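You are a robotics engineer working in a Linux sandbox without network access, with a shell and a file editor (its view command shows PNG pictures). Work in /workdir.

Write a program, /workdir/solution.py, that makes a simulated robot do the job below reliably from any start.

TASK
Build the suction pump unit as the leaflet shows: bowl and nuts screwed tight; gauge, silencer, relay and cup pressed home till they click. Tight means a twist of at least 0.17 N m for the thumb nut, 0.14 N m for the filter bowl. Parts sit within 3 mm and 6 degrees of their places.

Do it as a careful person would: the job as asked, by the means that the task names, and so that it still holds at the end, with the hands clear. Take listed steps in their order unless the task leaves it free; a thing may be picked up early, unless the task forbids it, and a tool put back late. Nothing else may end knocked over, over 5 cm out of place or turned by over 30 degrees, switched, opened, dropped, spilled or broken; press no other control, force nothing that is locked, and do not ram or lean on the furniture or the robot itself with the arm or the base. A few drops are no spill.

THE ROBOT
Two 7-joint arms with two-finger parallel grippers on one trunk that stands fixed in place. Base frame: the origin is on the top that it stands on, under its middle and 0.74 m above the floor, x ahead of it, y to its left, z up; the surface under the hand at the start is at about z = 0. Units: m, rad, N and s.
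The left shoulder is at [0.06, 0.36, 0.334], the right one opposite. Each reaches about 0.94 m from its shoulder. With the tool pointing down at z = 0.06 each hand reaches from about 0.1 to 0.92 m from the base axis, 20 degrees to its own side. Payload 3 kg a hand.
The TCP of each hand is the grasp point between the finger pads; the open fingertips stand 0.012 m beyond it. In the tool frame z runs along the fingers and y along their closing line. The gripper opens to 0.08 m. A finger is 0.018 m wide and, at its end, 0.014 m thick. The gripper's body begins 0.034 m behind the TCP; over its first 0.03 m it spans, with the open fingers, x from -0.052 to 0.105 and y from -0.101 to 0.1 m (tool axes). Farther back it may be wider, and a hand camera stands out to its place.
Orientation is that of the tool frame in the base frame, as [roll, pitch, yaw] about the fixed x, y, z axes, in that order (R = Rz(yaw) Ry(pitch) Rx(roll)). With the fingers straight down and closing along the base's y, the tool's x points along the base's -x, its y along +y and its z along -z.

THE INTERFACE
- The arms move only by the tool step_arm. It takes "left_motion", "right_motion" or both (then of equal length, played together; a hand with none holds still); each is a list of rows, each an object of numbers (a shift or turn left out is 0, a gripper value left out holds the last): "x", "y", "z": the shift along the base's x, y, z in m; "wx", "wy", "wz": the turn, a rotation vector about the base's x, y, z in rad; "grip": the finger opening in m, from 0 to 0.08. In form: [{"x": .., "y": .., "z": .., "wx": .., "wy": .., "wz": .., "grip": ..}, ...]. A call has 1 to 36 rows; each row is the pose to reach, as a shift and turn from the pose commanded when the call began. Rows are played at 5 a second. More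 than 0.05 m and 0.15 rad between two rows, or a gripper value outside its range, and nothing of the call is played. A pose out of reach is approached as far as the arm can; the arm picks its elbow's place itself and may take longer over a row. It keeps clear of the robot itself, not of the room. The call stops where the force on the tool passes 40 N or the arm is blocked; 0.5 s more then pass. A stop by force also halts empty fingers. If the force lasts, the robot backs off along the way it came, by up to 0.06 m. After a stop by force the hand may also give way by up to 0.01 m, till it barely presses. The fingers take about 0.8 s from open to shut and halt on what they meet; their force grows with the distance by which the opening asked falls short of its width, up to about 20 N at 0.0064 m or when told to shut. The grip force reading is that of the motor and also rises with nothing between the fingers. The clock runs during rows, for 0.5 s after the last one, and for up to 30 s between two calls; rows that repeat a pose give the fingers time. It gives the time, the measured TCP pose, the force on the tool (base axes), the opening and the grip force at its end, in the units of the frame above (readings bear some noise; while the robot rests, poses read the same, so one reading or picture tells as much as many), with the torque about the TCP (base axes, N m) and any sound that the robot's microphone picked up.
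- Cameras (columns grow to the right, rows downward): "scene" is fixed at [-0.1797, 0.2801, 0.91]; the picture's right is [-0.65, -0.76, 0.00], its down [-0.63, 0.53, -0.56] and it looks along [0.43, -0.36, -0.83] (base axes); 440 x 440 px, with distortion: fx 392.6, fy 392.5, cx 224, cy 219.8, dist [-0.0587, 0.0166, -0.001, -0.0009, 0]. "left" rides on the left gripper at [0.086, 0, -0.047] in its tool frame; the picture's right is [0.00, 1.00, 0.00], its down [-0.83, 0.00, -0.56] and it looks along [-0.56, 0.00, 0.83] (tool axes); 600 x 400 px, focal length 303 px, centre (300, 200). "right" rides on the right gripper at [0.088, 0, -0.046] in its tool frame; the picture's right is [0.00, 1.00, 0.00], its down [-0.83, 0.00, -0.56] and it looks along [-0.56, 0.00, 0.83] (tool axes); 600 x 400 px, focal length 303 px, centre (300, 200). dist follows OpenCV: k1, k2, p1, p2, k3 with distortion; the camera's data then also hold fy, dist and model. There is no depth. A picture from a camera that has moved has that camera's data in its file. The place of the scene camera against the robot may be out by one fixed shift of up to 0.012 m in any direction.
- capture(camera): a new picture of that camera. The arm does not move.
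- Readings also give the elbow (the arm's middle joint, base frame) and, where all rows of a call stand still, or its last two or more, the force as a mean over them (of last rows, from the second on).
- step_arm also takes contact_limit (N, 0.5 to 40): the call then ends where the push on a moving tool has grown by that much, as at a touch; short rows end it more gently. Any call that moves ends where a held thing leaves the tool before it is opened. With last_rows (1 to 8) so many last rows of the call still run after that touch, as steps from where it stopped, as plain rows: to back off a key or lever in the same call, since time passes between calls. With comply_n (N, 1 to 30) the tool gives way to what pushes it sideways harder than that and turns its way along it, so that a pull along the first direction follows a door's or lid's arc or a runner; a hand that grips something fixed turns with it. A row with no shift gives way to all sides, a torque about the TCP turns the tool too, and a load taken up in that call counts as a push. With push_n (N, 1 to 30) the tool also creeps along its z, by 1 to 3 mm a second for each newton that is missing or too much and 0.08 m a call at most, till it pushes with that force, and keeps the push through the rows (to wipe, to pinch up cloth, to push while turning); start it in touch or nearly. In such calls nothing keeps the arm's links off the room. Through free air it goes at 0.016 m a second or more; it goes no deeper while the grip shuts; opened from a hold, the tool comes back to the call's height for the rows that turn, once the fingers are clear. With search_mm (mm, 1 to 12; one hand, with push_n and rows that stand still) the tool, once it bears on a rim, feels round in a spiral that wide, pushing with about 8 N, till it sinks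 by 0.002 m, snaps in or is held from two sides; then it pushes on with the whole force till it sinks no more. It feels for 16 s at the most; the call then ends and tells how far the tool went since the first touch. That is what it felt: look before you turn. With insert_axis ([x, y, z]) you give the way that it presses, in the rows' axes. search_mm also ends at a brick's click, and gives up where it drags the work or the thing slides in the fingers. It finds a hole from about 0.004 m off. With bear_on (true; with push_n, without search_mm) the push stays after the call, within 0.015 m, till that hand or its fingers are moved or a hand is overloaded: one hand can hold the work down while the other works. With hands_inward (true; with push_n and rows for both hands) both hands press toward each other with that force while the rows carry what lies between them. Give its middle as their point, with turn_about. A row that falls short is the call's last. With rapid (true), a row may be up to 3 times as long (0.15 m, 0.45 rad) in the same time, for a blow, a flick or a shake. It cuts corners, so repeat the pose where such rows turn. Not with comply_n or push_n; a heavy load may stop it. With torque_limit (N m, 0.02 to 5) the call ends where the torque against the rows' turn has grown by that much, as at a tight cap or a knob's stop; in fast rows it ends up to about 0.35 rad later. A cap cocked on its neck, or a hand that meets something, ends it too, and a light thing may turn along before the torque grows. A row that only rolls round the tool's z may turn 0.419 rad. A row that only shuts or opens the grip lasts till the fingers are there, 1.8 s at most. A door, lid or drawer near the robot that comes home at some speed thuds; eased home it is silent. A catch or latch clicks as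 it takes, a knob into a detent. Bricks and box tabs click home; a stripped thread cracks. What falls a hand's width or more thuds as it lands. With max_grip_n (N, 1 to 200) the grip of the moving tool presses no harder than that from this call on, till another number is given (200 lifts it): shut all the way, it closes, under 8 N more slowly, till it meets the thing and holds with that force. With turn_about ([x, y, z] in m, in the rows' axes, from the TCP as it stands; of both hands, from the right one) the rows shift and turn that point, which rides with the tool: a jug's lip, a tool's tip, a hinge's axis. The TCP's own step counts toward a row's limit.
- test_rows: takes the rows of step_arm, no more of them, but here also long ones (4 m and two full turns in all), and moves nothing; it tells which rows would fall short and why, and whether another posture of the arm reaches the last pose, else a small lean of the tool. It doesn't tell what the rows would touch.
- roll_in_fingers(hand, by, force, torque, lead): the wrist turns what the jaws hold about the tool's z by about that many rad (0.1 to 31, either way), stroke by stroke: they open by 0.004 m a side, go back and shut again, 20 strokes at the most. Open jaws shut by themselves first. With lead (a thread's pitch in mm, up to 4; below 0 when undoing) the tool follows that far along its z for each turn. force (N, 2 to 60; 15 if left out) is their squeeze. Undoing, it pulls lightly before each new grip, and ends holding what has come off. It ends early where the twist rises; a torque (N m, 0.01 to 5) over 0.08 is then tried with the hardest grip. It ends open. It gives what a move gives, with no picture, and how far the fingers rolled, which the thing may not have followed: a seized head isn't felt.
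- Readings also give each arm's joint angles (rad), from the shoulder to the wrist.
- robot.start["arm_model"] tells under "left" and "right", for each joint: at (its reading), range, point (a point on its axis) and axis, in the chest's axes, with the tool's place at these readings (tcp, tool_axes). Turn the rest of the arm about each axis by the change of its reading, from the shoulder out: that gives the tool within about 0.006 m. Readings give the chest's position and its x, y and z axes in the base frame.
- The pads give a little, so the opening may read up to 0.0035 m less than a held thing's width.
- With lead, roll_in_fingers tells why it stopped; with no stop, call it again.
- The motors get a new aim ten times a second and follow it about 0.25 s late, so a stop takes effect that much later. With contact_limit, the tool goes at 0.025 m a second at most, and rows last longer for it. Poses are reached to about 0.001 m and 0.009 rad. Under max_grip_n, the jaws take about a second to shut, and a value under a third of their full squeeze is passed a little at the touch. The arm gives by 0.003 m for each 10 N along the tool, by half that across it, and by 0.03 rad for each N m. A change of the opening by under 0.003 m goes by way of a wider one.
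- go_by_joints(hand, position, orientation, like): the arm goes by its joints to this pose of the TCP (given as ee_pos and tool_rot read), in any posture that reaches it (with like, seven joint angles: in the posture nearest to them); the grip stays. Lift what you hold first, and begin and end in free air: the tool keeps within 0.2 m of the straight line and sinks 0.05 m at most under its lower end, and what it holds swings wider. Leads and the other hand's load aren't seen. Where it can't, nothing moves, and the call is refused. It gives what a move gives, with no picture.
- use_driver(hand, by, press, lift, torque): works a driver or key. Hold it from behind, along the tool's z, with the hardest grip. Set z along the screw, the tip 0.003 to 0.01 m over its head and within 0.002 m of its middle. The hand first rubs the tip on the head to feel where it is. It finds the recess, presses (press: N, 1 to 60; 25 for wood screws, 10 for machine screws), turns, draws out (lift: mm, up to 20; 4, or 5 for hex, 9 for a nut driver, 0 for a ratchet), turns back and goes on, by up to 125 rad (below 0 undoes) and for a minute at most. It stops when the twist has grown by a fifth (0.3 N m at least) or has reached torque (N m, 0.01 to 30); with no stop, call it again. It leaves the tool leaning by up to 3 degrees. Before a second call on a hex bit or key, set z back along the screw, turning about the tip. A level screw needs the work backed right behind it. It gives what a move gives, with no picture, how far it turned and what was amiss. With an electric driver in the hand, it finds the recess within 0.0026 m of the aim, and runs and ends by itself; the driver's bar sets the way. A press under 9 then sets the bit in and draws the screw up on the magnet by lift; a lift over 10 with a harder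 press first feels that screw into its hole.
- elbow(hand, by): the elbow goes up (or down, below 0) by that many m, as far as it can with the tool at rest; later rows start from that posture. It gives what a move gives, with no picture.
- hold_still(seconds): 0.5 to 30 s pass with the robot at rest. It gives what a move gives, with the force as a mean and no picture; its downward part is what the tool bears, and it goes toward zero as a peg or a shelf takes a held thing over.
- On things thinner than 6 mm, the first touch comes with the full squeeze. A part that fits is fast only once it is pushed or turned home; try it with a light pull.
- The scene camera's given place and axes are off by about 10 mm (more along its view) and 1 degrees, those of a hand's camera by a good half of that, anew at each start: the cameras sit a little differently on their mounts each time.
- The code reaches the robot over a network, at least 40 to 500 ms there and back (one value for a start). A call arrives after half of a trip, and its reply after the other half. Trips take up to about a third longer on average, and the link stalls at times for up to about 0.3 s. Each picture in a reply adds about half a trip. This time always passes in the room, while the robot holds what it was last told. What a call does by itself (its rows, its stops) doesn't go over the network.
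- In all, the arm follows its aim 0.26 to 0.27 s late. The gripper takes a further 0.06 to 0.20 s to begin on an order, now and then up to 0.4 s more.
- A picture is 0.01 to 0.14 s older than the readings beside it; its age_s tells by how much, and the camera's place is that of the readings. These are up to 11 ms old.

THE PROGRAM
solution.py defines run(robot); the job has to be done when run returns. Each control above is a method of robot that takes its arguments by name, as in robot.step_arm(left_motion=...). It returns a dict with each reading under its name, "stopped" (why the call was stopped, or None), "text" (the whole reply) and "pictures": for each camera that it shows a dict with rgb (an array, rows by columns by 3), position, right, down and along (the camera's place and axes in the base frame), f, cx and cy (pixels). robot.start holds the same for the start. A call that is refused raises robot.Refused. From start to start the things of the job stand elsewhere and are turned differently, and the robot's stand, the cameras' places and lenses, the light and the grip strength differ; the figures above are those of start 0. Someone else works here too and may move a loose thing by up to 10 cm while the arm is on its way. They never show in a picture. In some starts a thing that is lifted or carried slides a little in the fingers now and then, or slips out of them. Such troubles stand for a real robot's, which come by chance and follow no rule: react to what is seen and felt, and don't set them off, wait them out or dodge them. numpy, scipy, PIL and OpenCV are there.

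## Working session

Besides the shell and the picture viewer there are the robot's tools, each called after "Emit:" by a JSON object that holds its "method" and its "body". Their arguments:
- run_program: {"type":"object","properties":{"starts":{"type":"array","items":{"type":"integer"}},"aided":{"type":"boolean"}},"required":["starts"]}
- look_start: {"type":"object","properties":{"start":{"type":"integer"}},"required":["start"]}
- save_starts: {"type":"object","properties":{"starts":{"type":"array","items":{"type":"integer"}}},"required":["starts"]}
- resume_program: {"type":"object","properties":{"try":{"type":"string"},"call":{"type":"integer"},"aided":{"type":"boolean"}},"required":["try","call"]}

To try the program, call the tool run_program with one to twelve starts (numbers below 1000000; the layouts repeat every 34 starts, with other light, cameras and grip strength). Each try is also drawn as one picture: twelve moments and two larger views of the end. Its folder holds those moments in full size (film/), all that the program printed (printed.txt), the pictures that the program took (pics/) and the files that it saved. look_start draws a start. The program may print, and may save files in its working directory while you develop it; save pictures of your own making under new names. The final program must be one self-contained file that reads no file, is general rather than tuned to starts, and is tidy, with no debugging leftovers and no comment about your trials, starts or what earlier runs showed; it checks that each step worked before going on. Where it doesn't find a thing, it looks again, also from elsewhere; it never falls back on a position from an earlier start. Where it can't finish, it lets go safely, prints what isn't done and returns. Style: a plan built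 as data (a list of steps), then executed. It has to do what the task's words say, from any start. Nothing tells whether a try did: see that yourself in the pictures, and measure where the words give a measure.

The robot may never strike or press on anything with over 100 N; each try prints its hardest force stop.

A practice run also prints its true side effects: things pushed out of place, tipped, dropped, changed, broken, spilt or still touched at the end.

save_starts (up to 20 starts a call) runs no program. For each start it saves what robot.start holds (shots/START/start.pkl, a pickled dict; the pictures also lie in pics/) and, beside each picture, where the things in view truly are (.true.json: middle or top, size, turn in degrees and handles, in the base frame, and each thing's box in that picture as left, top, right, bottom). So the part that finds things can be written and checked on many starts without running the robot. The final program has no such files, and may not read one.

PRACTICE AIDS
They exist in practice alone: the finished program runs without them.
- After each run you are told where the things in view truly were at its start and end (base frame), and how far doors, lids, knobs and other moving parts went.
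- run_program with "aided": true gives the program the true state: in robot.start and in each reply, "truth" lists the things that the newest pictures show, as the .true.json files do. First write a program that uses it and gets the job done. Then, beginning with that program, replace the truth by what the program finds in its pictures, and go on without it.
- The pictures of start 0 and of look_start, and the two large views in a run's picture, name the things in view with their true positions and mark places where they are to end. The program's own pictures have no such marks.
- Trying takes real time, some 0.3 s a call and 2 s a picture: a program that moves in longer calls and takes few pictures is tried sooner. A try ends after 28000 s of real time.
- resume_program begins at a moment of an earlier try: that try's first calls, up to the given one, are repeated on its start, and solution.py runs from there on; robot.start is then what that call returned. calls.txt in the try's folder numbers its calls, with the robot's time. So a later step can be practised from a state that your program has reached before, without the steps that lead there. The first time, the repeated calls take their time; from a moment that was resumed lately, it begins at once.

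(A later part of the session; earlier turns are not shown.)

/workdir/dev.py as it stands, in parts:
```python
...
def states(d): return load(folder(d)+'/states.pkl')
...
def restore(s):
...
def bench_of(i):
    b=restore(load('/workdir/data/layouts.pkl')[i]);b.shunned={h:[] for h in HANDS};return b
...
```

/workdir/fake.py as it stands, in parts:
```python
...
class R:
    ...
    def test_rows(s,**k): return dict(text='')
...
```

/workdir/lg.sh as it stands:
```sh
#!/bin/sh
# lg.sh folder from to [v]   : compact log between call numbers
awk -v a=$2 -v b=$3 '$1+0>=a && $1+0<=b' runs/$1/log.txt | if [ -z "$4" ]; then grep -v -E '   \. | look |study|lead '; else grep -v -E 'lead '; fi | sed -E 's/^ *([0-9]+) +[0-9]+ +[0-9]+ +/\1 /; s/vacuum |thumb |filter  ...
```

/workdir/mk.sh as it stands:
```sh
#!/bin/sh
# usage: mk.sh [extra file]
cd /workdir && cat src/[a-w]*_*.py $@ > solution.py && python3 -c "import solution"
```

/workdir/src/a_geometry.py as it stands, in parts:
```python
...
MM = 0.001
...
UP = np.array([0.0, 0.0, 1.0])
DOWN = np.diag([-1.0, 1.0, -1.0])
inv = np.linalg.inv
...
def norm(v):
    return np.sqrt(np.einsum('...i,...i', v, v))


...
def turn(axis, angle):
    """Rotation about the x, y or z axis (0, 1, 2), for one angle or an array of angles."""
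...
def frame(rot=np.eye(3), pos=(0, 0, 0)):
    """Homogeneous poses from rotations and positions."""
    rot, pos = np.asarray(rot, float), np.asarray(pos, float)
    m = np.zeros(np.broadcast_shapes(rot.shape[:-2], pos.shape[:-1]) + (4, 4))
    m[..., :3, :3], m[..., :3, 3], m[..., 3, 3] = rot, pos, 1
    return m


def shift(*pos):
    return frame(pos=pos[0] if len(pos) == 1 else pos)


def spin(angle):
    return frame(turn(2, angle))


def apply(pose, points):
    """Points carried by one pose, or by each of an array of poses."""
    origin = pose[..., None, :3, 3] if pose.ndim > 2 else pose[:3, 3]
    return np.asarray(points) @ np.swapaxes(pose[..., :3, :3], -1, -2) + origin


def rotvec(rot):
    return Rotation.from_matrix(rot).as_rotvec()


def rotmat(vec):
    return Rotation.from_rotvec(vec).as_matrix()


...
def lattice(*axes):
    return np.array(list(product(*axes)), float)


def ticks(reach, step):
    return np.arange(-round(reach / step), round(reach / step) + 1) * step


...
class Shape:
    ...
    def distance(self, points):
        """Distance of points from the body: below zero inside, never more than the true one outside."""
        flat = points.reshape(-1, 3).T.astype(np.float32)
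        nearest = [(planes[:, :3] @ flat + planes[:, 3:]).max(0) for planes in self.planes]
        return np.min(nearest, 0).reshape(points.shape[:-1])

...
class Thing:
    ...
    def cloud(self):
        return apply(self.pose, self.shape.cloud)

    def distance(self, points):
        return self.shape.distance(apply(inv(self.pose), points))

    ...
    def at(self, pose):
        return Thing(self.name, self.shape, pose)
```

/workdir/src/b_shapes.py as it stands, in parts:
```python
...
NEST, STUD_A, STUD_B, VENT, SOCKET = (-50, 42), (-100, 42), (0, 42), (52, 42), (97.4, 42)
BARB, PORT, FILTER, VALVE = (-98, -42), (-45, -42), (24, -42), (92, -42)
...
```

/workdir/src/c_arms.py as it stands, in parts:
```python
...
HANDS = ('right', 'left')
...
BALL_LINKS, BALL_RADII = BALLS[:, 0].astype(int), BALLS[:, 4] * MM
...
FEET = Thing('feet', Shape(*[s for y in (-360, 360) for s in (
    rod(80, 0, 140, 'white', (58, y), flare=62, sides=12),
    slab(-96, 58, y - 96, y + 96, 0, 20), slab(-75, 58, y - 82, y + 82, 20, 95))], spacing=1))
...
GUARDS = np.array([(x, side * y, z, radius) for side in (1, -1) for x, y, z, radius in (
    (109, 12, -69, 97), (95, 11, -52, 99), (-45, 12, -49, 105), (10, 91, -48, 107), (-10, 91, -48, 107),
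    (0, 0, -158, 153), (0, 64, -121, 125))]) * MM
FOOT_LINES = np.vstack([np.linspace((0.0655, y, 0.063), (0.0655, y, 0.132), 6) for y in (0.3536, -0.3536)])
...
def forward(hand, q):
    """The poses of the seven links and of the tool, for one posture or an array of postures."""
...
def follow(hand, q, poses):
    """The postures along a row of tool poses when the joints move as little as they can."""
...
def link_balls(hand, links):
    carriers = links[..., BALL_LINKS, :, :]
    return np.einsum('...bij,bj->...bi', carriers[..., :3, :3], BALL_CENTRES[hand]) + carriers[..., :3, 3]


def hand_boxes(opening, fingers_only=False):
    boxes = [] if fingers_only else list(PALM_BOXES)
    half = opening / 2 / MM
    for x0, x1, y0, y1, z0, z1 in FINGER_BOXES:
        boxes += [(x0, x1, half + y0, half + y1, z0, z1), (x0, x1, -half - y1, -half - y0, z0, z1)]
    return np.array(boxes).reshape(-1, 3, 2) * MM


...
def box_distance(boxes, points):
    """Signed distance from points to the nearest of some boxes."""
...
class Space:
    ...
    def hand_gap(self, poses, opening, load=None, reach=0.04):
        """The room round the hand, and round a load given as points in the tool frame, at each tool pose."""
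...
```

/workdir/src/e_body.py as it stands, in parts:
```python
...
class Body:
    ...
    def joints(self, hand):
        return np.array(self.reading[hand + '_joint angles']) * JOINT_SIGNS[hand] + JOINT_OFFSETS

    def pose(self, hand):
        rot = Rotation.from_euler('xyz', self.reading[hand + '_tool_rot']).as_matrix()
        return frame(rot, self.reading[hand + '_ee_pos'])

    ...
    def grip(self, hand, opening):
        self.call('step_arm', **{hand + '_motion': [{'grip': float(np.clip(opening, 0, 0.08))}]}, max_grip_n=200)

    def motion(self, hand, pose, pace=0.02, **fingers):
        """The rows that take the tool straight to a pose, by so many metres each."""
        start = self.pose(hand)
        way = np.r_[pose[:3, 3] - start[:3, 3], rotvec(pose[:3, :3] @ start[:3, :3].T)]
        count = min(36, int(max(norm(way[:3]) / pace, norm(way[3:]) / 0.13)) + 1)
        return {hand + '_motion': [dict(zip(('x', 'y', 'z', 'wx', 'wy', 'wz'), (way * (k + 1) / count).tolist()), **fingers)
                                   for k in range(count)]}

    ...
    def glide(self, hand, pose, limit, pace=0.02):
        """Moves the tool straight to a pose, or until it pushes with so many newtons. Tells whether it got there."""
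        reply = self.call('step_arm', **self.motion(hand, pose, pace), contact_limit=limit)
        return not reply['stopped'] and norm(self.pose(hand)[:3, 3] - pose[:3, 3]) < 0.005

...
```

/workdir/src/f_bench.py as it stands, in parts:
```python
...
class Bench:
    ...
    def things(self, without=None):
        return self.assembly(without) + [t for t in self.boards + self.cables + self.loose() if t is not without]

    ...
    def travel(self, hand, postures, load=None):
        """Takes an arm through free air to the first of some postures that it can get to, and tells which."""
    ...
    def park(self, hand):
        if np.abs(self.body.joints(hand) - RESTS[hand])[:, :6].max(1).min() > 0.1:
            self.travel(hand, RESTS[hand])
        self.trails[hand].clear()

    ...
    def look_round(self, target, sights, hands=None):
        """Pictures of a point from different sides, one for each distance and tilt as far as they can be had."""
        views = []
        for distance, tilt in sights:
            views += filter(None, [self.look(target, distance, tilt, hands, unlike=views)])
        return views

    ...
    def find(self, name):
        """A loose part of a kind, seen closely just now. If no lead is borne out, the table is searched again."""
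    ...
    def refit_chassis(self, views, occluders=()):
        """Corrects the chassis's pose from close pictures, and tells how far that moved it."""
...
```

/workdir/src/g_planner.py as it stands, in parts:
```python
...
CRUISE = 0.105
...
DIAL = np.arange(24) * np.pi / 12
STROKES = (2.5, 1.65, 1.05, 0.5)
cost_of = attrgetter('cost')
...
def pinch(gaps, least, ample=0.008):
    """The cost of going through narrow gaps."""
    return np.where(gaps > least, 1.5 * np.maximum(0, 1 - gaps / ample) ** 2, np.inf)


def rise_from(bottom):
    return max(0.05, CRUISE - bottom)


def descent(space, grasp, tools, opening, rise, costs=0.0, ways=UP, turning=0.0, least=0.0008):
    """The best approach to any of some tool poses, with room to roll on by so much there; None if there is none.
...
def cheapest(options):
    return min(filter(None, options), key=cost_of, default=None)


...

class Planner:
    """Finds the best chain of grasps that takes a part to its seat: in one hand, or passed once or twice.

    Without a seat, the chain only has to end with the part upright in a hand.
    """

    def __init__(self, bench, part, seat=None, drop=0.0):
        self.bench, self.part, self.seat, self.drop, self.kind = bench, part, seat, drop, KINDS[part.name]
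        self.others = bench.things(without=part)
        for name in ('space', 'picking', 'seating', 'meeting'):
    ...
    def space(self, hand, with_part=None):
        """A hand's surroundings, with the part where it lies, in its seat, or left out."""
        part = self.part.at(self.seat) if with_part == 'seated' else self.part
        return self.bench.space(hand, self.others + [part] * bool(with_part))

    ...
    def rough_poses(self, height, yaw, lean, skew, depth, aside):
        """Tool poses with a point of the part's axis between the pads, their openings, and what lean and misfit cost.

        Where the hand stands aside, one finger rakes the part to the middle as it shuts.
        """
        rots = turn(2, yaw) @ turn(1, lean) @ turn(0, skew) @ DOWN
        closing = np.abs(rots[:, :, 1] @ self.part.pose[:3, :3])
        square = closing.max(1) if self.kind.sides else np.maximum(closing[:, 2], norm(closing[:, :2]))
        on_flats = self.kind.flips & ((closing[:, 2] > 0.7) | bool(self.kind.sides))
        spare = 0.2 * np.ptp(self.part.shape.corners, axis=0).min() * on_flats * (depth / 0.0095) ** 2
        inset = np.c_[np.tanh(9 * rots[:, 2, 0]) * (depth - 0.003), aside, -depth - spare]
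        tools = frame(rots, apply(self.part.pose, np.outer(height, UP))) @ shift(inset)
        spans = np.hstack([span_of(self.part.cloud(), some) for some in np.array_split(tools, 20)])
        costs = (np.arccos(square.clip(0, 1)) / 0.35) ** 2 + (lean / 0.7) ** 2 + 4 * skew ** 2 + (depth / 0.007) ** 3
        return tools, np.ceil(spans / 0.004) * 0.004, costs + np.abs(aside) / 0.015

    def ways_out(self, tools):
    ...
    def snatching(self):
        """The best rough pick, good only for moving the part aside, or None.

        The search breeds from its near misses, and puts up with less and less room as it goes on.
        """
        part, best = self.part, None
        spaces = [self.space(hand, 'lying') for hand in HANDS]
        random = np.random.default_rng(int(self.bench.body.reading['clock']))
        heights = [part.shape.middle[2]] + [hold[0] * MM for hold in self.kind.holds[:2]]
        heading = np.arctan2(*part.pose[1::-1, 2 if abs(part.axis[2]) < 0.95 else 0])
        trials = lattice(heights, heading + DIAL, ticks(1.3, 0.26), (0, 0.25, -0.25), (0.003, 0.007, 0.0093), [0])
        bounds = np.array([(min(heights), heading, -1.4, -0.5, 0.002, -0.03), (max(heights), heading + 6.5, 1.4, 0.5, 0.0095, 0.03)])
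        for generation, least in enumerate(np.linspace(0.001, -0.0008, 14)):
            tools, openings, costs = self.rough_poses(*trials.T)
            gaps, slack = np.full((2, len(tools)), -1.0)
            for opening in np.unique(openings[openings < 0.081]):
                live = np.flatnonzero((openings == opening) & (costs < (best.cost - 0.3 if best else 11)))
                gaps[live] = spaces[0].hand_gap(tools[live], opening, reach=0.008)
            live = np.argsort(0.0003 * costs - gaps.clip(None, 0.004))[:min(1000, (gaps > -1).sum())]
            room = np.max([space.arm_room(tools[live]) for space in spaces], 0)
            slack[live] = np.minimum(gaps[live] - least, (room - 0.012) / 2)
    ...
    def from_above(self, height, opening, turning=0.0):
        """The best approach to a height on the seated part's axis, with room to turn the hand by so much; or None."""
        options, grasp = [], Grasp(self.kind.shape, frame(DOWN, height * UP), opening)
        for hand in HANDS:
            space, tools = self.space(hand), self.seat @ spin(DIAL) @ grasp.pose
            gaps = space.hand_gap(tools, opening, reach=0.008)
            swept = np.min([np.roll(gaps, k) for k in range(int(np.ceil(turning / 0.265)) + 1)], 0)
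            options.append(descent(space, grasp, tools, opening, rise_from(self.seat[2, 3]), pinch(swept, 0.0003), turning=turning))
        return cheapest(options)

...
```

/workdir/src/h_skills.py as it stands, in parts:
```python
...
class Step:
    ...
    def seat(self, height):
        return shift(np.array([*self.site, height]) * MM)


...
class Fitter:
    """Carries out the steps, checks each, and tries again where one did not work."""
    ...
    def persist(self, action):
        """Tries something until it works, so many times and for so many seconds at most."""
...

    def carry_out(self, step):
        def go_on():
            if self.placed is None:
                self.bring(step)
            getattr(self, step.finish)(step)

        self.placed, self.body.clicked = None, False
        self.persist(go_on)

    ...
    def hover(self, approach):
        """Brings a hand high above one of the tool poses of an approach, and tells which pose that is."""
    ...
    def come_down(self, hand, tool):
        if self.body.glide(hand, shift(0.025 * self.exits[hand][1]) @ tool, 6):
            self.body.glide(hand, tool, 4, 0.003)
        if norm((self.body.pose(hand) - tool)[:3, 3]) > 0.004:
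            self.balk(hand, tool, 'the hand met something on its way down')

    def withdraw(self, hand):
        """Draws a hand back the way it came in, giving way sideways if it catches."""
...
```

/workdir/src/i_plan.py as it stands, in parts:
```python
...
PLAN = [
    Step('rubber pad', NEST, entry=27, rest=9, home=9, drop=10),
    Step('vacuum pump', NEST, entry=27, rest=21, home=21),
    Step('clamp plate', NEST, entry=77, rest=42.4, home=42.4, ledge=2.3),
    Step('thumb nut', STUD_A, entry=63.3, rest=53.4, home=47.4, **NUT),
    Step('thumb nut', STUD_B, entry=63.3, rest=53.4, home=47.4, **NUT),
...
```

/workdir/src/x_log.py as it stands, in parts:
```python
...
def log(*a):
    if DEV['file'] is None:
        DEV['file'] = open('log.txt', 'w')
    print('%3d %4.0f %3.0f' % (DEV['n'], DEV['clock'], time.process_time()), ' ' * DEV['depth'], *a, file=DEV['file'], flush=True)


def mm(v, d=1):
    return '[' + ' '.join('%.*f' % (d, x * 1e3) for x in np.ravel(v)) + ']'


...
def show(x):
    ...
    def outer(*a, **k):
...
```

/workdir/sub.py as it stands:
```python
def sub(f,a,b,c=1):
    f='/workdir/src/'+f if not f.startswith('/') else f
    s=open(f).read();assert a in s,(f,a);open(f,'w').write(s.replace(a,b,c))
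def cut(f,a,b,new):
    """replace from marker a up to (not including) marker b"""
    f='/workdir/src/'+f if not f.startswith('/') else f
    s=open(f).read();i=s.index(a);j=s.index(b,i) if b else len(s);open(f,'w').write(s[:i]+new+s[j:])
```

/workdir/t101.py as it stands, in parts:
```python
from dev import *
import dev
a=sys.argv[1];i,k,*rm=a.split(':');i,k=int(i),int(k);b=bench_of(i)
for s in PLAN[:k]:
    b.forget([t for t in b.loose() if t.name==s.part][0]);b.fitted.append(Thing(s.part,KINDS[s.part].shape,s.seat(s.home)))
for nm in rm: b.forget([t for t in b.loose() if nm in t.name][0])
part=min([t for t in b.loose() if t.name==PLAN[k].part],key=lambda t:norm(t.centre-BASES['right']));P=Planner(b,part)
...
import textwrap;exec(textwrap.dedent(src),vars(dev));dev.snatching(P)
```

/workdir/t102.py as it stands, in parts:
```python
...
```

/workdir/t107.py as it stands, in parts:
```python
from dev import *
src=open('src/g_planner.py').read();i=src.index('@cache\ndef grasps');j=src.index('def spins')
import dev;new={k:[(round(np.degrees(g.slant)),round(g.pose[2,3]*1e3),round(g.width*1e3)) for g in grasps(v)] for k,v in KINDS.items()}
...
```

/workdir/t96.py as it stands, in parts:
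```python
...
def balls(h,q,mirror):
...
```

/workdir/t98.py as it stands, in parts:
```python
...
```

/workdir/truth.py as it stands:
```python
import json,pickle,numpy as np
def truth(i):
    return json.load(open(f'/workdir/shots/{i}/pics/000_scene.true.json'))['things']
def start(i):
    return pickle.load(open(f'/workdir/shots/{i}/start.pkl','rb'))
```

```bash
cd /workdir && cat > t108.py <<'E'
from dev import *
def parts(sp,q):
    links=forward(sp.hand,q[None]);balls=link_balls(sp.hand,links)
    free,far,near,inner=BALL_LINKS>=2,BALL_LINKS>=4,BALL_LINKS<=1,BALL_LINKS<=3
    a=FEET.distance(balls[:,far])-BALL_RADII[far];b=(norm(balls[:,far,None]-balls[:,None,near])-BALL_RADII[near]).min(2)-BALL_RADII[far]
    c=box_distance(hand_boxes(.08),apply(inv(links[:,7]),balls[:,inner]))-BALL_RADII[inner]
    g=(norm(apply(links[:,7],GUARDS[:,:3])[:,:,None]-FOOT_LINES).min(2)-GUARDS[:,3])[0]
    return 'far-feet %.0f(%d) far-near %.0f(%d) hand-inner %.0f guard %.0f(%d)'%(a.min()*1e3,a.argmin(),b.min()*1e3,b.argmin(),c.min()*1e3,g.min()*1e3,g.argmin())
S=states('030_start244');b=restore(S[-1]);sp=b.space('right',b.things())
for q in S[-1]['shunned']['right']:
    P=forward('right',q)[7];print(q.round(2),(P[:3,3]*1e3).round(),parts(sp,q),'hand %.1f'%(sp.hand_gap(P[None],.05)[0]*1e3))
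    for dz in (.007,.014):
        q2=follow('right',q,[shift(0,0,dz)@P])[0];print('    ',dz,parts(sp,q2))
E
python3 t108.py; grep TEST runs/030_start244/log.txt | cut -c20-170
```

```text
[-0.28  0.35 -0.3  -2.94 -0.44  2.33  0.17] [ 112. -476.   25.] far-feet 88(5) far-near 77(0) hand-inner 28 guard 1(1) hand -0.6
     0.007 far-feet 89(5) far-near 76(0) hand-inner 26 guard 1(3)
     0.014 far-feet 90(5) far-near 74(0) hand-inner 24 guard 0(3)
[-0.65  0.33 -0.01 -2.92 -0.62  2.26  0.3 ] [ 113. -477.   26.] far-feet 84(5) far-near 73(5) hand-inner 29 guard 1(1) hand -0.2
     0.007 far-feet 85(5) far-near 74(5) hand-inner 26 guard 1(3)
     0.014 far-feet 86(5) far-near 75(5) hand-inner 24 guard -0(3)
[ 0.1   0.42 -0.56 -2.94 -0.2   2.37 -0.01] [ 113. -476.   25.] far-feet 89(13) far-near 76(0) hand-inner 29 guard 2(3) hand -0.5
     0.007 far-feet 90(13) far-near 75(0) hand-inner 27 guard 1(3)
     0.014 far-feet 91(13) far-near 73(0) hand-inner 25 guard 0(3)
[ 0.95  0.92 -0.88 -2.89  0.78  2.15 -0.72] [ 113. -477.   26.] far-feet 89(13) far-near 83(0) hand-inner 30 guard 1(3) hand -0.5
     0.007 far-feet 90(13) far-near 81(0) hand-inner 27 guard 0(3)
     0.014 far-feet 91(13) far-near 79(0) hand-inner 25 guard -0(3)
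[ 0.58  0.62 -0.78 -2.93  0.3   2.34 -0.38] [ 112. -477.   25.] far-feet 89(13) far-near 78(0) hand-inner 31 guard 0(3) hand -0.8
     0.007 far-feet 90(13) far-near 76(0) hand-inner 28 guard -1(3)
     0.014 far-feet 90(13) far-near 74(0) hand-inner 27 guard -1(3)
ST right hand would fall short: row 6, 7 (row 6: the arm would meet the robot's body; short by 0.014 m and 0.0 rad; no clear posture reaches the last p
ST right hand would fall short: row 7 (row 7: the arm would meet the robot's body; short by 0.007 m and 0.0 rad; no clear posture reaches the last pose
ST right hand would fall short: row 6, 7 (row 6: the arm would meet the robot's body; short by 0.007 m and 0.0 rad; no clear posture reaches the last p
ST right hand would fall short: row 6, 7 (row 6: the arm would meet the robot's body; short by 0.005 m and 0.0 rad; no clear posture reaches the last p
ST right hand would fall short: row 7 (row 7: the arm would meet the robot's body; short by 0.006 m and 0.0 rad; no clear posture reaches the last pose
```

View /workdir/pics/top.png

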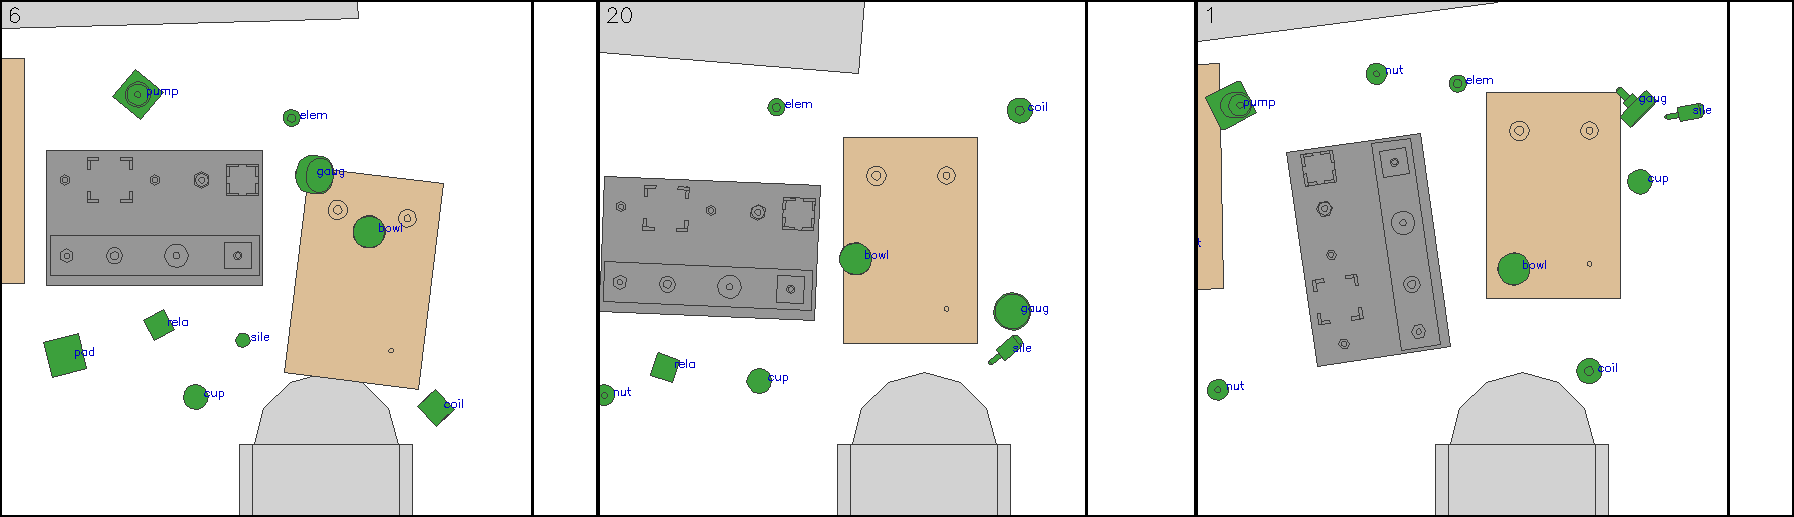

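```bash
cd /workdir && python3 - <<'E'
from sub import *
sub('g_planner.py',"""        heights = [part.shape.middle[2]] + [hold[0] * MM for hold in self.kind.holds[:2]]
""","""        middle, heights = part.shape.middle[2], [hold[0] * MM for hold in self.kind.holds[:2]]
        heights = [middle, heights[1], 2 * middle - heights[1]] if self.kind.flips and heights[1:] else [middle, *heights]
""")
sub('g_planner.py',"""        bounds = np.array([(min(heights), heading, -1.4, -0.5, 0.002, -0.03), (max(heights), heading + 6.5, 1.4, 0.5, 0.0095, 0.03)])
""","""        bounds = np.array([(min(heights) - middle / 4, heading, -1.4, -0.5, 0.002, -0.03),
                           (max(heights) + middle / 4, heading + 6.5, 1.4, 0.5, 0.0095, 0.03)])
""")
sub('g_planner.py',"""        return tools, np.ceil(spans / 0.004) * 0.004, costs + np.abs(aside) / 0.015
""","""        off_middle = np.abs(height / self.part.shape.middle[2] - 1)
        return tools, np.ceil(spans / 0.004) * 0.004, costs + np.abs(aside) / 0.015 + 2 * off_middle ** 3
""")
E
cat > t109.py <<'E'
from dev import *
b=bench_of(26);C=b.chassis
sites=np.array([[*s,0] for s in (VALVE,FILTER,VENT,SOCKET)])*MM
M=lattice(ticks(.07,.005),ticks(.07,.005),ticks(.5,.05));P=shift(M*[1,1,0])@C.pose@spin(M[:,2])
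d=norm(apply(P,sites)[...,None,:2]-FOOT_LINES[:,:2]).min(-1)
pts=np.vstack([t.cloud()[::3] for t in b.things() if t is not C]+[b.furniture[0].cloud()]);pts=pts[norm(pts-C.centre)<.25]
gap=np.array([box_distance(np.array([[[-.12,.12],[-.075,.075],[-1,1]]]),apply(inv(p),pts)).min() for p in P])
for R in (.045,.055,.065,.075):
    ok=np.flatnonzero((norm(M[:,:2])<=R)&(gap>0))
    for k in ok[np.argsort(-d[ok].min(1))[:3]]: print(R,(M[k]*[1e3,1e3,1]).round(2),(d[k]*1e3).round(),round(gap[k]*1e3))
E
(python3 t98.py 6:5 1:5 20:9:gauge 0:9 > o1.txt 2>&1 & python3 t109.py > o2.txt 2>&1; wait); cat o1.txt o2.txt
```

```text
6:5 valve coil right c12.4 o52 lean0.98 skew-0.15 part [-3. -7. 20.] gap-0.1 [-0.39 -0.08 -0.05 -2.9  -0.31  1.85  0.07] way 2 gen 10 30s
1:5 valve coil right c7.5 o48 lean1.02 skew-0.16 part [-8.  4. 10.] gap0.7 [-0.53  0.    0.06 -2.8  -0.09  1.78  0.15] way 1 gen 6 17s
20:9:gauge bronze silencer right c10.6 o68 lean0.83 skew-0.07 part [-6. -6. 10.] gap0.2 [ 1.67  1.24 -1.43 -2.68  0.77  1.58 -1.  ] way 4 gen 9 19s
0:9 bronze silencer right c7.7 o48 lean0.79 skew0.03 part [ -2. -10.  12.] gap0.9 [ 1.78  1.17 -1.47 -2.88  0.8   1.68 -1.13] way 4 gen 5 13s
0.045 [45.    0.    0.35] [153. 220. 197. 153.] 21
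0.045 [45.   0.   0.3] [156. 222. 194. 150.] 20
0.045 [45.   0.   0.4] [150. 217. 199. 157.] 22
0.055 [55.    0.    0.35] [162. 229. 206. 163.] 11
0.055 [55.   0.   0.3] [165. 231. 204. 160.] 10
0.055 [55.   0.   0.4] [159. 227. 209. 167.] 12
0.065 [65.    0.    0.35] [172. 239. 216. 173.] 1
0.065 [65.   0.   0.3] [175. 241. 214. 169.] 0
0.065 [65.   0.   0.4] [169. 237. 219. 176.] 2
0.075 [65.    5.    0.35] [173. 240. 216. 172.] 1
0.075 [65.  10.   0.4] [172. 239. 218. 174.] 0
0.075 [65.    0.    0.35] [172. 239. 216. 173.] 1
```

```bash
cd /workdir && (python3 t102.py 45,0,0.35 45,0,0.4 45,0,0.45 48,0,0.4 > o1.txt 2>&1 & python3 t102.py 55,0,0.35 55,0,0.4 65,0,0.35 > o2.txt 2>&1; wait); cat o1.txt o2.txt; python3 t101.py 6:5
```

```text
45,0,0.35 [153. 220. 197. 153.] 5:1.0 6:0.7 7:1.1 sNone 8:0.7 s0.2/2.5 9:1.0 pNone 12:None pNone
45,0,0.4 [150. 217. 199. 157.] 5:1.0 6:0.7 7:1.1 sNone 8:0.7 s0.2/2.5 9:1.0 pNone 12:1.9 pNone
45,0,0.45 [147. 215. 202. 161.] 5:1.0 6:0.7 7:1.2 sNone 8:0.7 s0.3/2.5 9:1.0 pNone 12:1.9 pNone
48,0,0.4 [153. 220. 202. 160.] 5:1.0 6:0.7 7:1.1 sNone 8:0.6 s0.2/2.5 9:1.0 pNone 12:1.8 pNone
55,0,0.35 [162. 229. 206. 163.] 5:0.9 6:0.6 7:1.0 s2.3/1.1 8:0.6 s0.2/2.5 9:0.9 p1.8 12:1.8 pNone
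55,0,0.4 [159. 227. 209. 167.] 5:1.0 6:0.6 7:1.1 s2.5/0.5 8:0.6 s0.2/2.5 9:0.9 p1.8 12:1.8 pNone
65,0,0.35 [172. 239. 216. 173.] 5:0.9 6:0.6 7:1.0 s2.0/1.1 8:0.5 s0.1/2.5 9:0.8 p1.0 12:1.8 pNone
0 0 -7.0 -6.0 [ 0.025  2.597 -0.52   0.25   0.007  0.   ] 4.0 None
1 0 -6.7 -5.8 [ 0.013  2.515 -0.318  0.228  0.003  0.006] 1.8 None
2 0 -1.9 -1.2 [ 0.025  5.862  0.936 -0.255  0.01   0.001] 8.2 None
3 0 -0.1 0.5 [ 0.029  5.875  0.977 -0.299  0.01  -0.006] 10.4 None
4 7 0.4 0.8 [ 0.028  5.856  0.979 -0.297  0.01  -0.003] 9.7 13.0
5 47 0.8 1.1 [ 0.028  5.844  0.954 -0.307  0.01  -0.002] 9.4 12.7
6 124 1.2 1.4 [ 0.028  5.843  0.957 -0.306  0.01  -0.003] 9.4 12.6
7 160 1.3 1.3 [ 0.028  5.844  0.958 -0.304  0.009 -0.003] 9.4 12.6
8 164 1.4 1.3 [ 0.028  5.844  0.961 -0.303  0.009 -0.003] 9.4 12.6
9 188 1.5 1.3 [ 0.028  5.844  0.962 -0.304  0.009 -0.003] 9.4 12.4
```

```bash
cd /workdir && python3 - <<'E'
from sub import *
sub('g_planner.py',"""            options.append(descent(space, grasp, tools, opening, rise_from(self.seat[2, 3]), pinch(swept, 0.0003), turning=turning))
""","""            rise = rise_from(tools[0, 2, 3] - 0.02)
            options.append(descent(space, grasp, tools, opening, rise, pinch(swept, 0.0003), turning=turning))
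""")
sub('g_planner.py','''class Planner:
''','''def foot_room(poses):
    """How far the nearest site of the chassis is from the robot's feet, at each of some poses."""
    sites = apply(poses, np.c_[[STUD_A, SOCKET, BARB, VALVE], np.zeros(4)] * MM)
    return norm(sites[..., None, :2] - FOOT_LINES[:, :2]).min((-1, -2))


def towing(bench):
    """A free pose nearby that gives the chassis more room from the feet, and an approach for drawing it there."""
    chassis, moves = bench.chassis, lattice(ticks(0.06, 0.005), ticks(0.06, 0.005), ticks(0.4, 0.05))
    poses = shift(moves * [1, 1, 0]) @ chassis.pose @ spin(moves[:, 2])
    costs = np.maximum(0, FOOT_ROOM + 0.018 - foot_room(poses)) + 0.3 * norm(moves * [1, 1, 0.08])
    others, outline = bench.things(without=chassis), np.array([[(-0.12, 0.12), (-0.075, 0.075), (-1, 1)]])
    points = np.vstack([t.cloud()[::3] for t in others + bench.screens[2:]])
    points = points[norm(points - chassis.centre) < 0.25]
    goal = next((pose for pose in poses[np.argsort(costs)[:1500]]
                 if box_distance(outline, apply(inv(pose), points)).min() > 0.003), chassis.pose)
    along, side = lattice((-0.07, -0.05, -0.03, 0.03, 0.05), (0, np.pi)).T
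    grips = frame(turn(2, side) @ DOWN, np.outer(along, [1, 0, 0]) + [0, PORT[1] * MM, 0.023])
    options = []
    for hand in HANDS:
        costs = 20 * np.abs(along) + pinch(bench.space(hand, others).hand_gap(goal @ grips, MANIFOLD_WIDTH), 0.002)
        space = bench.space(hand, bench.things())
        options.append(descent(space, None, chassis.pose @ grips, MANIFOLD_WIDTH + 0.01, CRUISE, costs))
    return goal, cheapest(options)


class Planner:
''')
sub('g_planner.py',"STROKES = (2.5","FOOT_ROOM = 0.15\nMANIFOLD_WIDTH = 0.044\nSTROKES = (2.5")
sub('h_skills.py','''    def carry_out(self, step):
''','''    def free_chassis(self):
        """Draws the chassis a little away from a foot of the robot, if the hands have no room at one of its sites."""
        bench, body = self.bench, self.body
        if foot_room(bench.chassis.pose) > FOOT_ROOM:
            return
        goal, approach = towing(bench)
        if not approach or foot_room(goal) < foot_room(bench.chassis.pose) + 0.005:
            return
        hand, tool = approach.hand, self.hover(approach)
        self.come_down(hand, tool)
        body.grip(hand, 0)
        body.glide(hand, goal @ inv(bench.chassis.pose) @ tool, 25, 0.003)
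        bench.chassis = bench.chassis.at(goal)
        body.grip(hand, approach.opening)
        self.exits[hand] = body.pose(hand)[:3, 3] + CRUISE * UP, UP
        self.withdraw(hand)
        bench.refit_chassis(bench.look_round(bench.chassis.centre, [(0.24, 0.4)] * 2))

    def carry_out(self, step):
''')
E
cat > src/x_exp10.py <<'E'


def run(robot):
    F = Fitter(robot, [s.part for s in PLAN]); b = F.bench; body = F.body
    C = [t for t in robot.start['truth'] if t['name'] == 'pump chassis'][0]['centre']
    F.persist(b.survey)
    if abs(C[0] - .31) + abs(C[1] + .17) > .004:
        for _ in range(2):
            log('room', foot_room(b.chassis.pose), show(b.chassis))
            g, a = towing(b); log('goal', mm(g[:3, 3]), np.degrees(np.arctan2(g[1, 0], g[0, 0])), foot_room(g), a and show(a))
            F.free_chassis()
        log('room', foot_room(b.chassis.pose), show(b.chassis))
        return
    part = b.find('valve coil')
    A = Planner(b, part).snatching() or Planner(b, part.at(shift(.003, 0, .001) @ part.pose)).snatching()
    b.park('left'); body.grip('right', A.opening); k = b.travel('right', A.hovers); tool = A.tools[k]
    out = []
    rng = np.random.default_rng(0)
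    for i in range(160):
        d = rng.normal(0, .004, 3) * (i > 0); w = rng.normal(0, .04, 3) * (i > 40)
        T = frame(rotmat(w) @ tool[:3, :3], tool[:3, 3] + d)
        r = robot.test_rows(**body.motion('right', T))['text']
        out.append((T, r))
    pickle.dump((body.joints('right'), A.opening, tool, out), open('probe.pkl', 'wb'))
    log('ok', sum('fall short' not in r for _, r in out), out[0][1][:200])
E
sed -n 168,192p src/x_log.py; ./mk.sh src/x_log.py src/x_exp10.py; cat > t110.py <<'E'
from dev import *
b=bench_of(26);t=time.time();g,a=towing(b);print(time.time()-t,g[:3,3]-b.chassis.pose[:3,3],rotvec(g[:3,:3]@b.chassis.pose[:3,:3].T),foot_room(g),a and (a.hand,a.cost,apply(inv(b.chassis.pose),a.tools[0][:3,3])))
print([round(float(foot_room(bench_of(i).chassis.pose)),3) for i in range(34)])
E
python3 t110.py
```

```text
    before = self.held_part()
    r = plain_regard(self, views)
    log('  in hand was', show(before), 'now', show(self.held_part()))
    return r


def logged_measure(self, step, hand, *a):
    plain_measure(self, step, hand, *a)
    log('  SITS at %.1f' % (self.placed.pose[2, 3] / MM), show(self.placed.at(self.bench.chassis.pose @ self.placed.pose)), show(self.bench.chassis))


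Bench.survey, Fitter.regard, Fitter.measure = logged_survey, logged_regard, logged_measure
plain_run = run


def run(robot):
    try:
        plain_run(robot)
    except SystemExit:
        log('TIME LIMIT')
    except Exception:
        log(traceback.format_exc())
        print('CRASH')
    finally:
        log('END')
0.5574805736541748 [0. 0. 0.] [0. 0. 0.] 0.09147379270789766 None
[0.208, 0.16, 0.254, 0.223, 0.244, 0.161, 0.222, 0.186, 0.191, 0.224, 0.222, 0.193, 0.157, 0.222, 0.203, 0.235, 0.216, 0.222, 0.193, 0.158, 0.218, 0.204, 0.163, 0.219, 0.247, 0.214, 0.091, 0.212, 0.199, 0.245, 0.159, 0.223, 0.222, 0.243]
```

```bash
cd /workdir && python3 - <<'E'
from sub import *
cut('g_planner.py',"    others, outline = bench.things(without=chassis)","    along, side =","""    others, sole = [t for t in bench.things() if t is not chassis], chassis.shape.cloud[chassis.shape.cloud[:, 2] < MM][::5]
    goal = next((pose for pose in poses[np.argsort(costs)[:1500]]
                 if all(t.distance(apply(pose, sole)).min() > 0.004 for t in others + bench.furniture)), chassis.pose)
""")
E
./mk.sh src/x_log.py src/x_exp10.py; python3 t110.py | head -1
```

```text
0.19000530242919922 [0.06  0.015 0.   ] [0.  0.  0.4] 0.16869840996608104 ('left', np.float64(1.6361988027341692), array([ 0.03 , -0.042,  0.023]))
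```

Emit:
{"method": "run_program", "body": {"starts": [264,298,278], "aided": true}}

```text
start 264: the program ran to its end; ended at 230 s after 98 calls; force stops 0; side effects: none; picture: runs/031_start264/film.png
truly, at the start (base frame, m): pump chassis middle [0.262, -0.337, 0.041], turned 166.0 degrees; rubber pad middle [0.14, -0.076, 0.006], turned 51.0 degrees; vacuum pump middle [0.356, -0.165, 0.038], turned -102.0 degrees; clamp plate middle [0.43, -0.12, 0.023], turned -90.0 degrees; filter element middle [0.058, -0.493, 0.015], turned -4.0 degrees; valve coil middle [0.47, -0.432, 0.015], turned 76.0 degrees; thumb nut middle [0.084, -0.121, 0.007], turned -5.0 degrees; thumb nut middle [0.459, -0.021, 0.015], turned -109.0 degrees; thumb nut middle [0.251, -0.066, 0.015], turned -132.0 degrees; filter bowl middle [0.253, -0.548, 0.032], turned 123.0 degrees; vacuum gauge middle [0.173, -0.657, 0.021], turned -9.0 degrees; bronze silencer middle [0.458, -0.559, 0.022], turned 60.0 degrees; relay middle [0.461, -0.312, 0.016], turned -71.0 degrees; suction cup middle [0.392, -0.744, 0.014], turned -162.0 degrees; leaflet middle [0.626, -0.335, 0.154], turned -91.0 degrees; large parts board middle [0.345, -0.12, 0.01], turned -90.0 degrees
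truly, at the end (base frame, m): pump chassis middle [0.297, -0.335, 0.041], turned 176.0 degrees; rubber pad middle [0.14, -0.076, 0.006], turned 51.0 degrees; vacuum pump middle [0.356, -0.165, 0.038], turned -102.0 degrees; clamp plate middle [0.43, -0.12, 0.023], turned -90.0 degrees; filter element middle [0.058, -0.493, 0.015], turned -4.0 degrees; valve coil middle [0.47, -0.432, 0.015], turned 76.0 degrees; thumb nut middle [0.084, -0.121, 0.007], turned -5.0 degrees; thumb nut middle [0.251, -0.066, 0.015], turned -132.0 degrees; filter bowl middle [0.253, -0.548, 0.032], turned 123.0 degrees; vacuum gauge middle [0.173, -0.657, 0.021], turned -9.0 degrees; bronze silencer middle [0.458, -0.559, 0.022], turned 60.0 degrees; relay middle [0.461, -0.312, 0.016], turned -71.0 degrees; suction cup middle [0.392, -0.744, 0.014], turned -162.0 degrees; leaflet middle [0.626, -0.335, 0.154], turned -91.0 degrees; small parts board middle [0.335, -0.595, 0.014], turned -90.0 degrees; large parts board middle [0.345, -0.12, 0.01], turned -90.0 degrees

start 298: the program ran to its end; ended at 174 s after 90 calls; force stops 0; side effects: none; picture: runs/031_start298/film.png
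truly, at the start (base frame, m): pump chassis middle [0.262, -0.337, 0.041], turned 166.0 degrees; rubber pad middle [0.14, -0.076, 0.006], turned 51.0 degrees; vacuum pump middle [0.356, -0.165, 0.038], turned -102.0 degrees; clamp plate middle [0.43, -0.12, 0.023], turned -90.0 degrees; filter element middle [0.058, -0.493, 0.015], turned -4.0 degrees; valve coil middle [0.47, -0.432, 0.015], turned 76.0 degrees; thumb nut middle [0.084, -0.121, 0.007], turned -5.0 degrees; thumb nut middle [0.459, -0.021, 0.015], turned -109.0 degrees; thumb nut middle [0.251, -0.066, 0.015], turned -132.0 degrees; filter bowl middle [0.253, -0.548, 0.032], turned 123.0 degrees; vacuum gauge middle [0.173, -0.657, 0.021], turned -9.0 degrees; bronze silencer middle [0.458, -0.559, 0.022], turned 60.0 degrees; relay middle [0.461, -0.312, 0.016], turned -71.0 degrees; suction cup middle [0.392, -0.744, 0.014], turned -162.0 degrees; red plug middle [0.41, 0.074, 0.008], turned -90.0 degrees; red plug middle [0.41, 0.146, 0.008], turned -90.0 degrees
truly, at the end (base frame, m): pump chassis middle [0.292, -0.338, 0.041], turned 174.0 degrees; rubber pad middle [0.14, -0.076, 0.006], turned 51.0 degrees; vacuum pump middle [0.356, -0.165, 0.038], turned -102.0 degrees; clamp plate middle [0.43, -0.12, 0.023], turned -90.0 degrees; filter element middle [0.058, -0.493, 0.015], turned -4.0 degrees; valve coil middle [0.47, -0.432, 0.015], turned 76.0 degrees; thumb nut middle [0.084, -0.121, 0.007], turned -5.0 degrees; thumb nut middle [0.251, -0.066, 0.015], turned -132.0 degrees; filter bowl middle [0.253, -0.548, 0.032], turned 123.0 degrees; vacuum gauge middle [0.173, -0.657, 0.021], turned -9.0 degrees; bronze silencer middle [0.458, -0.559, 0.022], turned 60.0 degrees; relay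 middle [0.461, -0.312, 0.016], turned -71.0 degrees; suction cup middle [0.392, -0.744, 0.014], turned -162.0 degrees; leaflet middle [0.626, -0.335, 0.154], turned -91.0 degrees; small parts board middle [0.335, -0.595, 0.014], turned -90.0 degrees; large parts board middle [0.345, -0.12, 0.01], turned -90.0 degrees

start 278: the program crashed; ended at 145 s after 62 calls; force stops 0; side effects: none; picture: runs/031_start278/film.png
truly, at the start (base frame, m): pump chassis middle [0.31, -0.17, 0.041], turned -90.0 degrees; rubber pad middle [0.157, -0.071, 0.006], turned 14.0 degrees; vacuum pump middle [0.447, -0.151, 0.03], turned 140.0 degrees; clamp plate middle [0.447, 0.075, 0.023], turned -90.0 degrees; filter element middle [0.421, -0.322, 0.015], turned -24.0 degrees; thumb nut middle [0.335, 0.241, 0.007], turned -141.0 degrees; thumb nut middle [0.21, 0.228, 0.007], turned 14.0 degrees; thumb nut middle [0.266, 0.096, 0.015], turned -122.0 degrees; filter bowl middle [0.294, -0.408, 0.032], turned 99.0 degrees; vacuum gauge middle [0.358, -0.341, 0.018], turned -178.0 degrees; bronze silencer middle [0.174, -0.268, 0.022], turned -112.0 degrees; relay middle [0.191, -0.175, 0.016], turned -152.0 degrees; suction cup middle [0.111, -0.216, 0.014], turned 19.0 degrees; leaflet middle [0.631, -0.134, 0.154], turned -88.0 degrees; small parts board middle [0.242, -0.402, 0.014], turned -98.0 degrees; large parts board middle [0.362, 0.075, 0.01], turned -90.0 degrees
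truly, at the end (base frame, m): pump chassis middle [0.31, -0.17, 0.041], turned -90.0 degrees; rubber pad middle [0.157, -0.071, 0.006], turned 14.0 degrees; vacuum pump middle [0.447, -0.151, 0.03], turned 140.0 degrees; clamp plate middle [0.447, 0.075, 0.023], turned -90.0 degrees; filter element middle [0.421, -0.322, 0.015], turned -24.0 degrees; valve coil middle [0.099, -0.482, 0.013], turned -46.0 degrees; thumb nut middle [0.335, 0.241, 0.007], turned -141.0 degrees; thumb nut middle [0.21, 0.228, 0.007], turned 14.0 degrees; thumb nut middle [0.266, 0.096, 0.015], turned -122.0 degrees; filter bowl middle [0.294, -0.408, 0.032], turned 99.0 degrees; vacuum gauge middle [0.358, -0.341, 0.018], turned -178.0 degrees; bronze silencer middle [0.174, -0.268, 0.022], turned -112.0 degrees; relay middle [0.191, -0.175, 0.016], turned -152.0 degrees; suction cup middle [0.111, -0.216, 0.014], turned 19.0 degrees
Traceback (most recent call last):
  File "solution.py", line 2787, in run
    b.park('left'); body.grip('right', A.opening); k = b.travel('right', A.hovers); tool = A.tools[k]
                                       ^^^^^^^^^
AttributeError: 'NoneType' object has no attribute 'opening'
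```

```bash
cd /workdir && W=190 ./lg.sh 031_start264 45 100 v | grep -v "look\|study\|travel" | head -40; W=190 ./lg.sh 031_start298 45 100 v | grep -E "room|goal|rows[23][0-9]|grip"; W=190 ./lg.sh 031_start278 45 100 v | grep -v "look\|travel" | tail -8
```

```text
64 wall_foot (view#7, view#15, view#17, view#20) = -0.789
64 WALL -0.789 <chassis [262 -337 41] t0 y166 err[-0.3 0.3 -0.2]> <stand [629 -337 156] t0 y-91> <panel [526 255 52] t0 y-0> <board [335 -595 14] t0 y-90> <board [344 -120 10] t0 y-90>
64 missing set() spare 39
64 room 0.09165546451383971 <chassis [262 -337 41] t0 y166 err[-0.3 0.3 -0.2]>
64 goal [321.7 -336.7 0.0] -173.51474667983118 0.1671392822306563 l:None t0 c1.3
65 . l grip 54.0 > [328.5 -220.4 162.8] F [ 1. -0.  0.] o53.9 g0   
68 . l rows4 [-0.4 -0.2 -79.8] lim6 > [300.8 -302.8 48.0] F [-0.  0.  0.] o53.9 g0   
69 . l rows9 [-0.1 -0.1 -25.0] lim4 > [300.7 -302.2 22.2] F [-1. -0. -0.] o53.9 g0   
70 . l grip 0.0 > [300.3 -302.5 22.1] F [ 0. -1.  1.] o44.1 g25   
71 . l rows16 [46.4 10.9 0.9] lim25 > [313.0 -298.5 22.3] F [5. 2. 1.] o44.3 g25 STOP row 9 (left hand): the force on the tool changed by as much as was asked
72 . l grip 54.0 > [312.8 -298.4 22.3] F [-0. -1. -0.] o54.4 g0   
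73 . l rows6 [0.0 0.0 105.0] lim10 > [310.1 -300.0 127.3] F [-0.  0. -1.] o54.4 g0   
79 refit_chassis (view#77, view#79) = 0.07406
79 room 0.1082451796997783 <chassis [276 -335 41] t0 y171 err[0.5 -0.3 -0.3]>
79 goal [321.5 -330.3 0.0] -172.27091220448452 0.16763603276268468 l:None t0 c1.5
81 . l grip 54.0 > [359.2 564.9 590.5] F [-0. -0.  1.] o54.4 g0   
86 . l rows5 [-0.4 -0.2 -80.0] lim6 > [253.5 -290.5 48.8] F [-0. -0. -1.] o54.4 g0   
87 . l rows9 [0.3 1.6 -25.8] lim4 > [253.6 -286.9 22.5] F [-0.  0. -1.] o54.4 g0   
88 . l grip 0.0 > [253.0 -287.8 22.7] F [-4. -0.  0.] o44.0 g25   
89 . l rows12 [33.1 -4.9 0.3] lim25 > [271.8 -291.1 22.2] F [ 2.  1. -1.] o45.2 g25 STOP row 10 (left hand): the force on the tool changed by as much as was asked
90 . l grip 54.0 > [269.1 -292.0 22.0] F [-1.  0. -1.] o54.0 g0   
91 . l rows6 [0.0 0.0 105.0] lim10 > [269.6 -291.5 127.7] F [ 0. -1. -0.] o54.0 g0   
98 refit_chassis (view#96, view#98) = 0.04918
98 room 0.13243934660962098 <chassis [297 -335 41] t0 y176 err[-0.1 -0.2 -0.3]>
56 room 0.09154573777634507 <chassis [262 -337 41] t0 y167 err[-0.5 0.4 -0.2]>
56 goal [321.5 -346.6 0.0] -176.29654287982746 0.16673673423250157 l:None t0 c1.3
57 . l grip 54.0 > [323.0 -216.1 162.6] F [-0.  1. -0.] o54.1 g0   
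62 . l grip 0.0 > [301.7 -303.3 22.8] F [4. 1. 0.] o44.1 g28   
64 . l grip 54.0 > [305.8 -303.8 22.7] F [-1.  0.  0.] o53.8 g0   
71 room 0.0976089818703237 <chassis [267 -338 41] t0 y168 err[-0.1 -0.4 -0.2]>
71 goal [321.9 -328.4 0.0] -171.8965505233481 0.16827043850204215 l:None t0 c1.6
73 . l grip 54.0 > [358.8 564.4 590.3] F [-0.  0. -0.] o53.8 g0   
80 . l grip 0.0 > [244.5 -290.6 24.4] F [ 1. -0.  1.] o44.1 g28   
82 . l grip 54.0 > [268.2 -293.0 23.2] F [ 1. -0. -1.] o54.4 g0   
90 room 0.12672513685327166 <chassis [292 -337 41] t0 y174 err[0.3 0.7 -0.3]>
53 find coil
53 examine <coil [103 -481 17] t90 y95 err[3.6 1.4 4.4]>
59 study <coil [103 -481 17] t90 y95 err[3.6 1.4 4.4]> = (0.36, <coil [93 -483 10] t90 y133 err[-6.5 -1.0 -3.0]>)
59 study <gauge [120 -484 23] t77 y145 err[-237.5 -142.5 4.6] T39> = (0.1119, <gauge [112 -481 11] t39 y150 err[-246.1 -140.1 -6.6]>)
59 = (<coil [93 -483 10] t90 y133 err[-6.5 -1.0 -3.0]>)
59 = <coil [93 -483 10] t90 y133 err[-6.5 -1.0 -3.0]>
59 snatching  = None
59 snatching  = None
```

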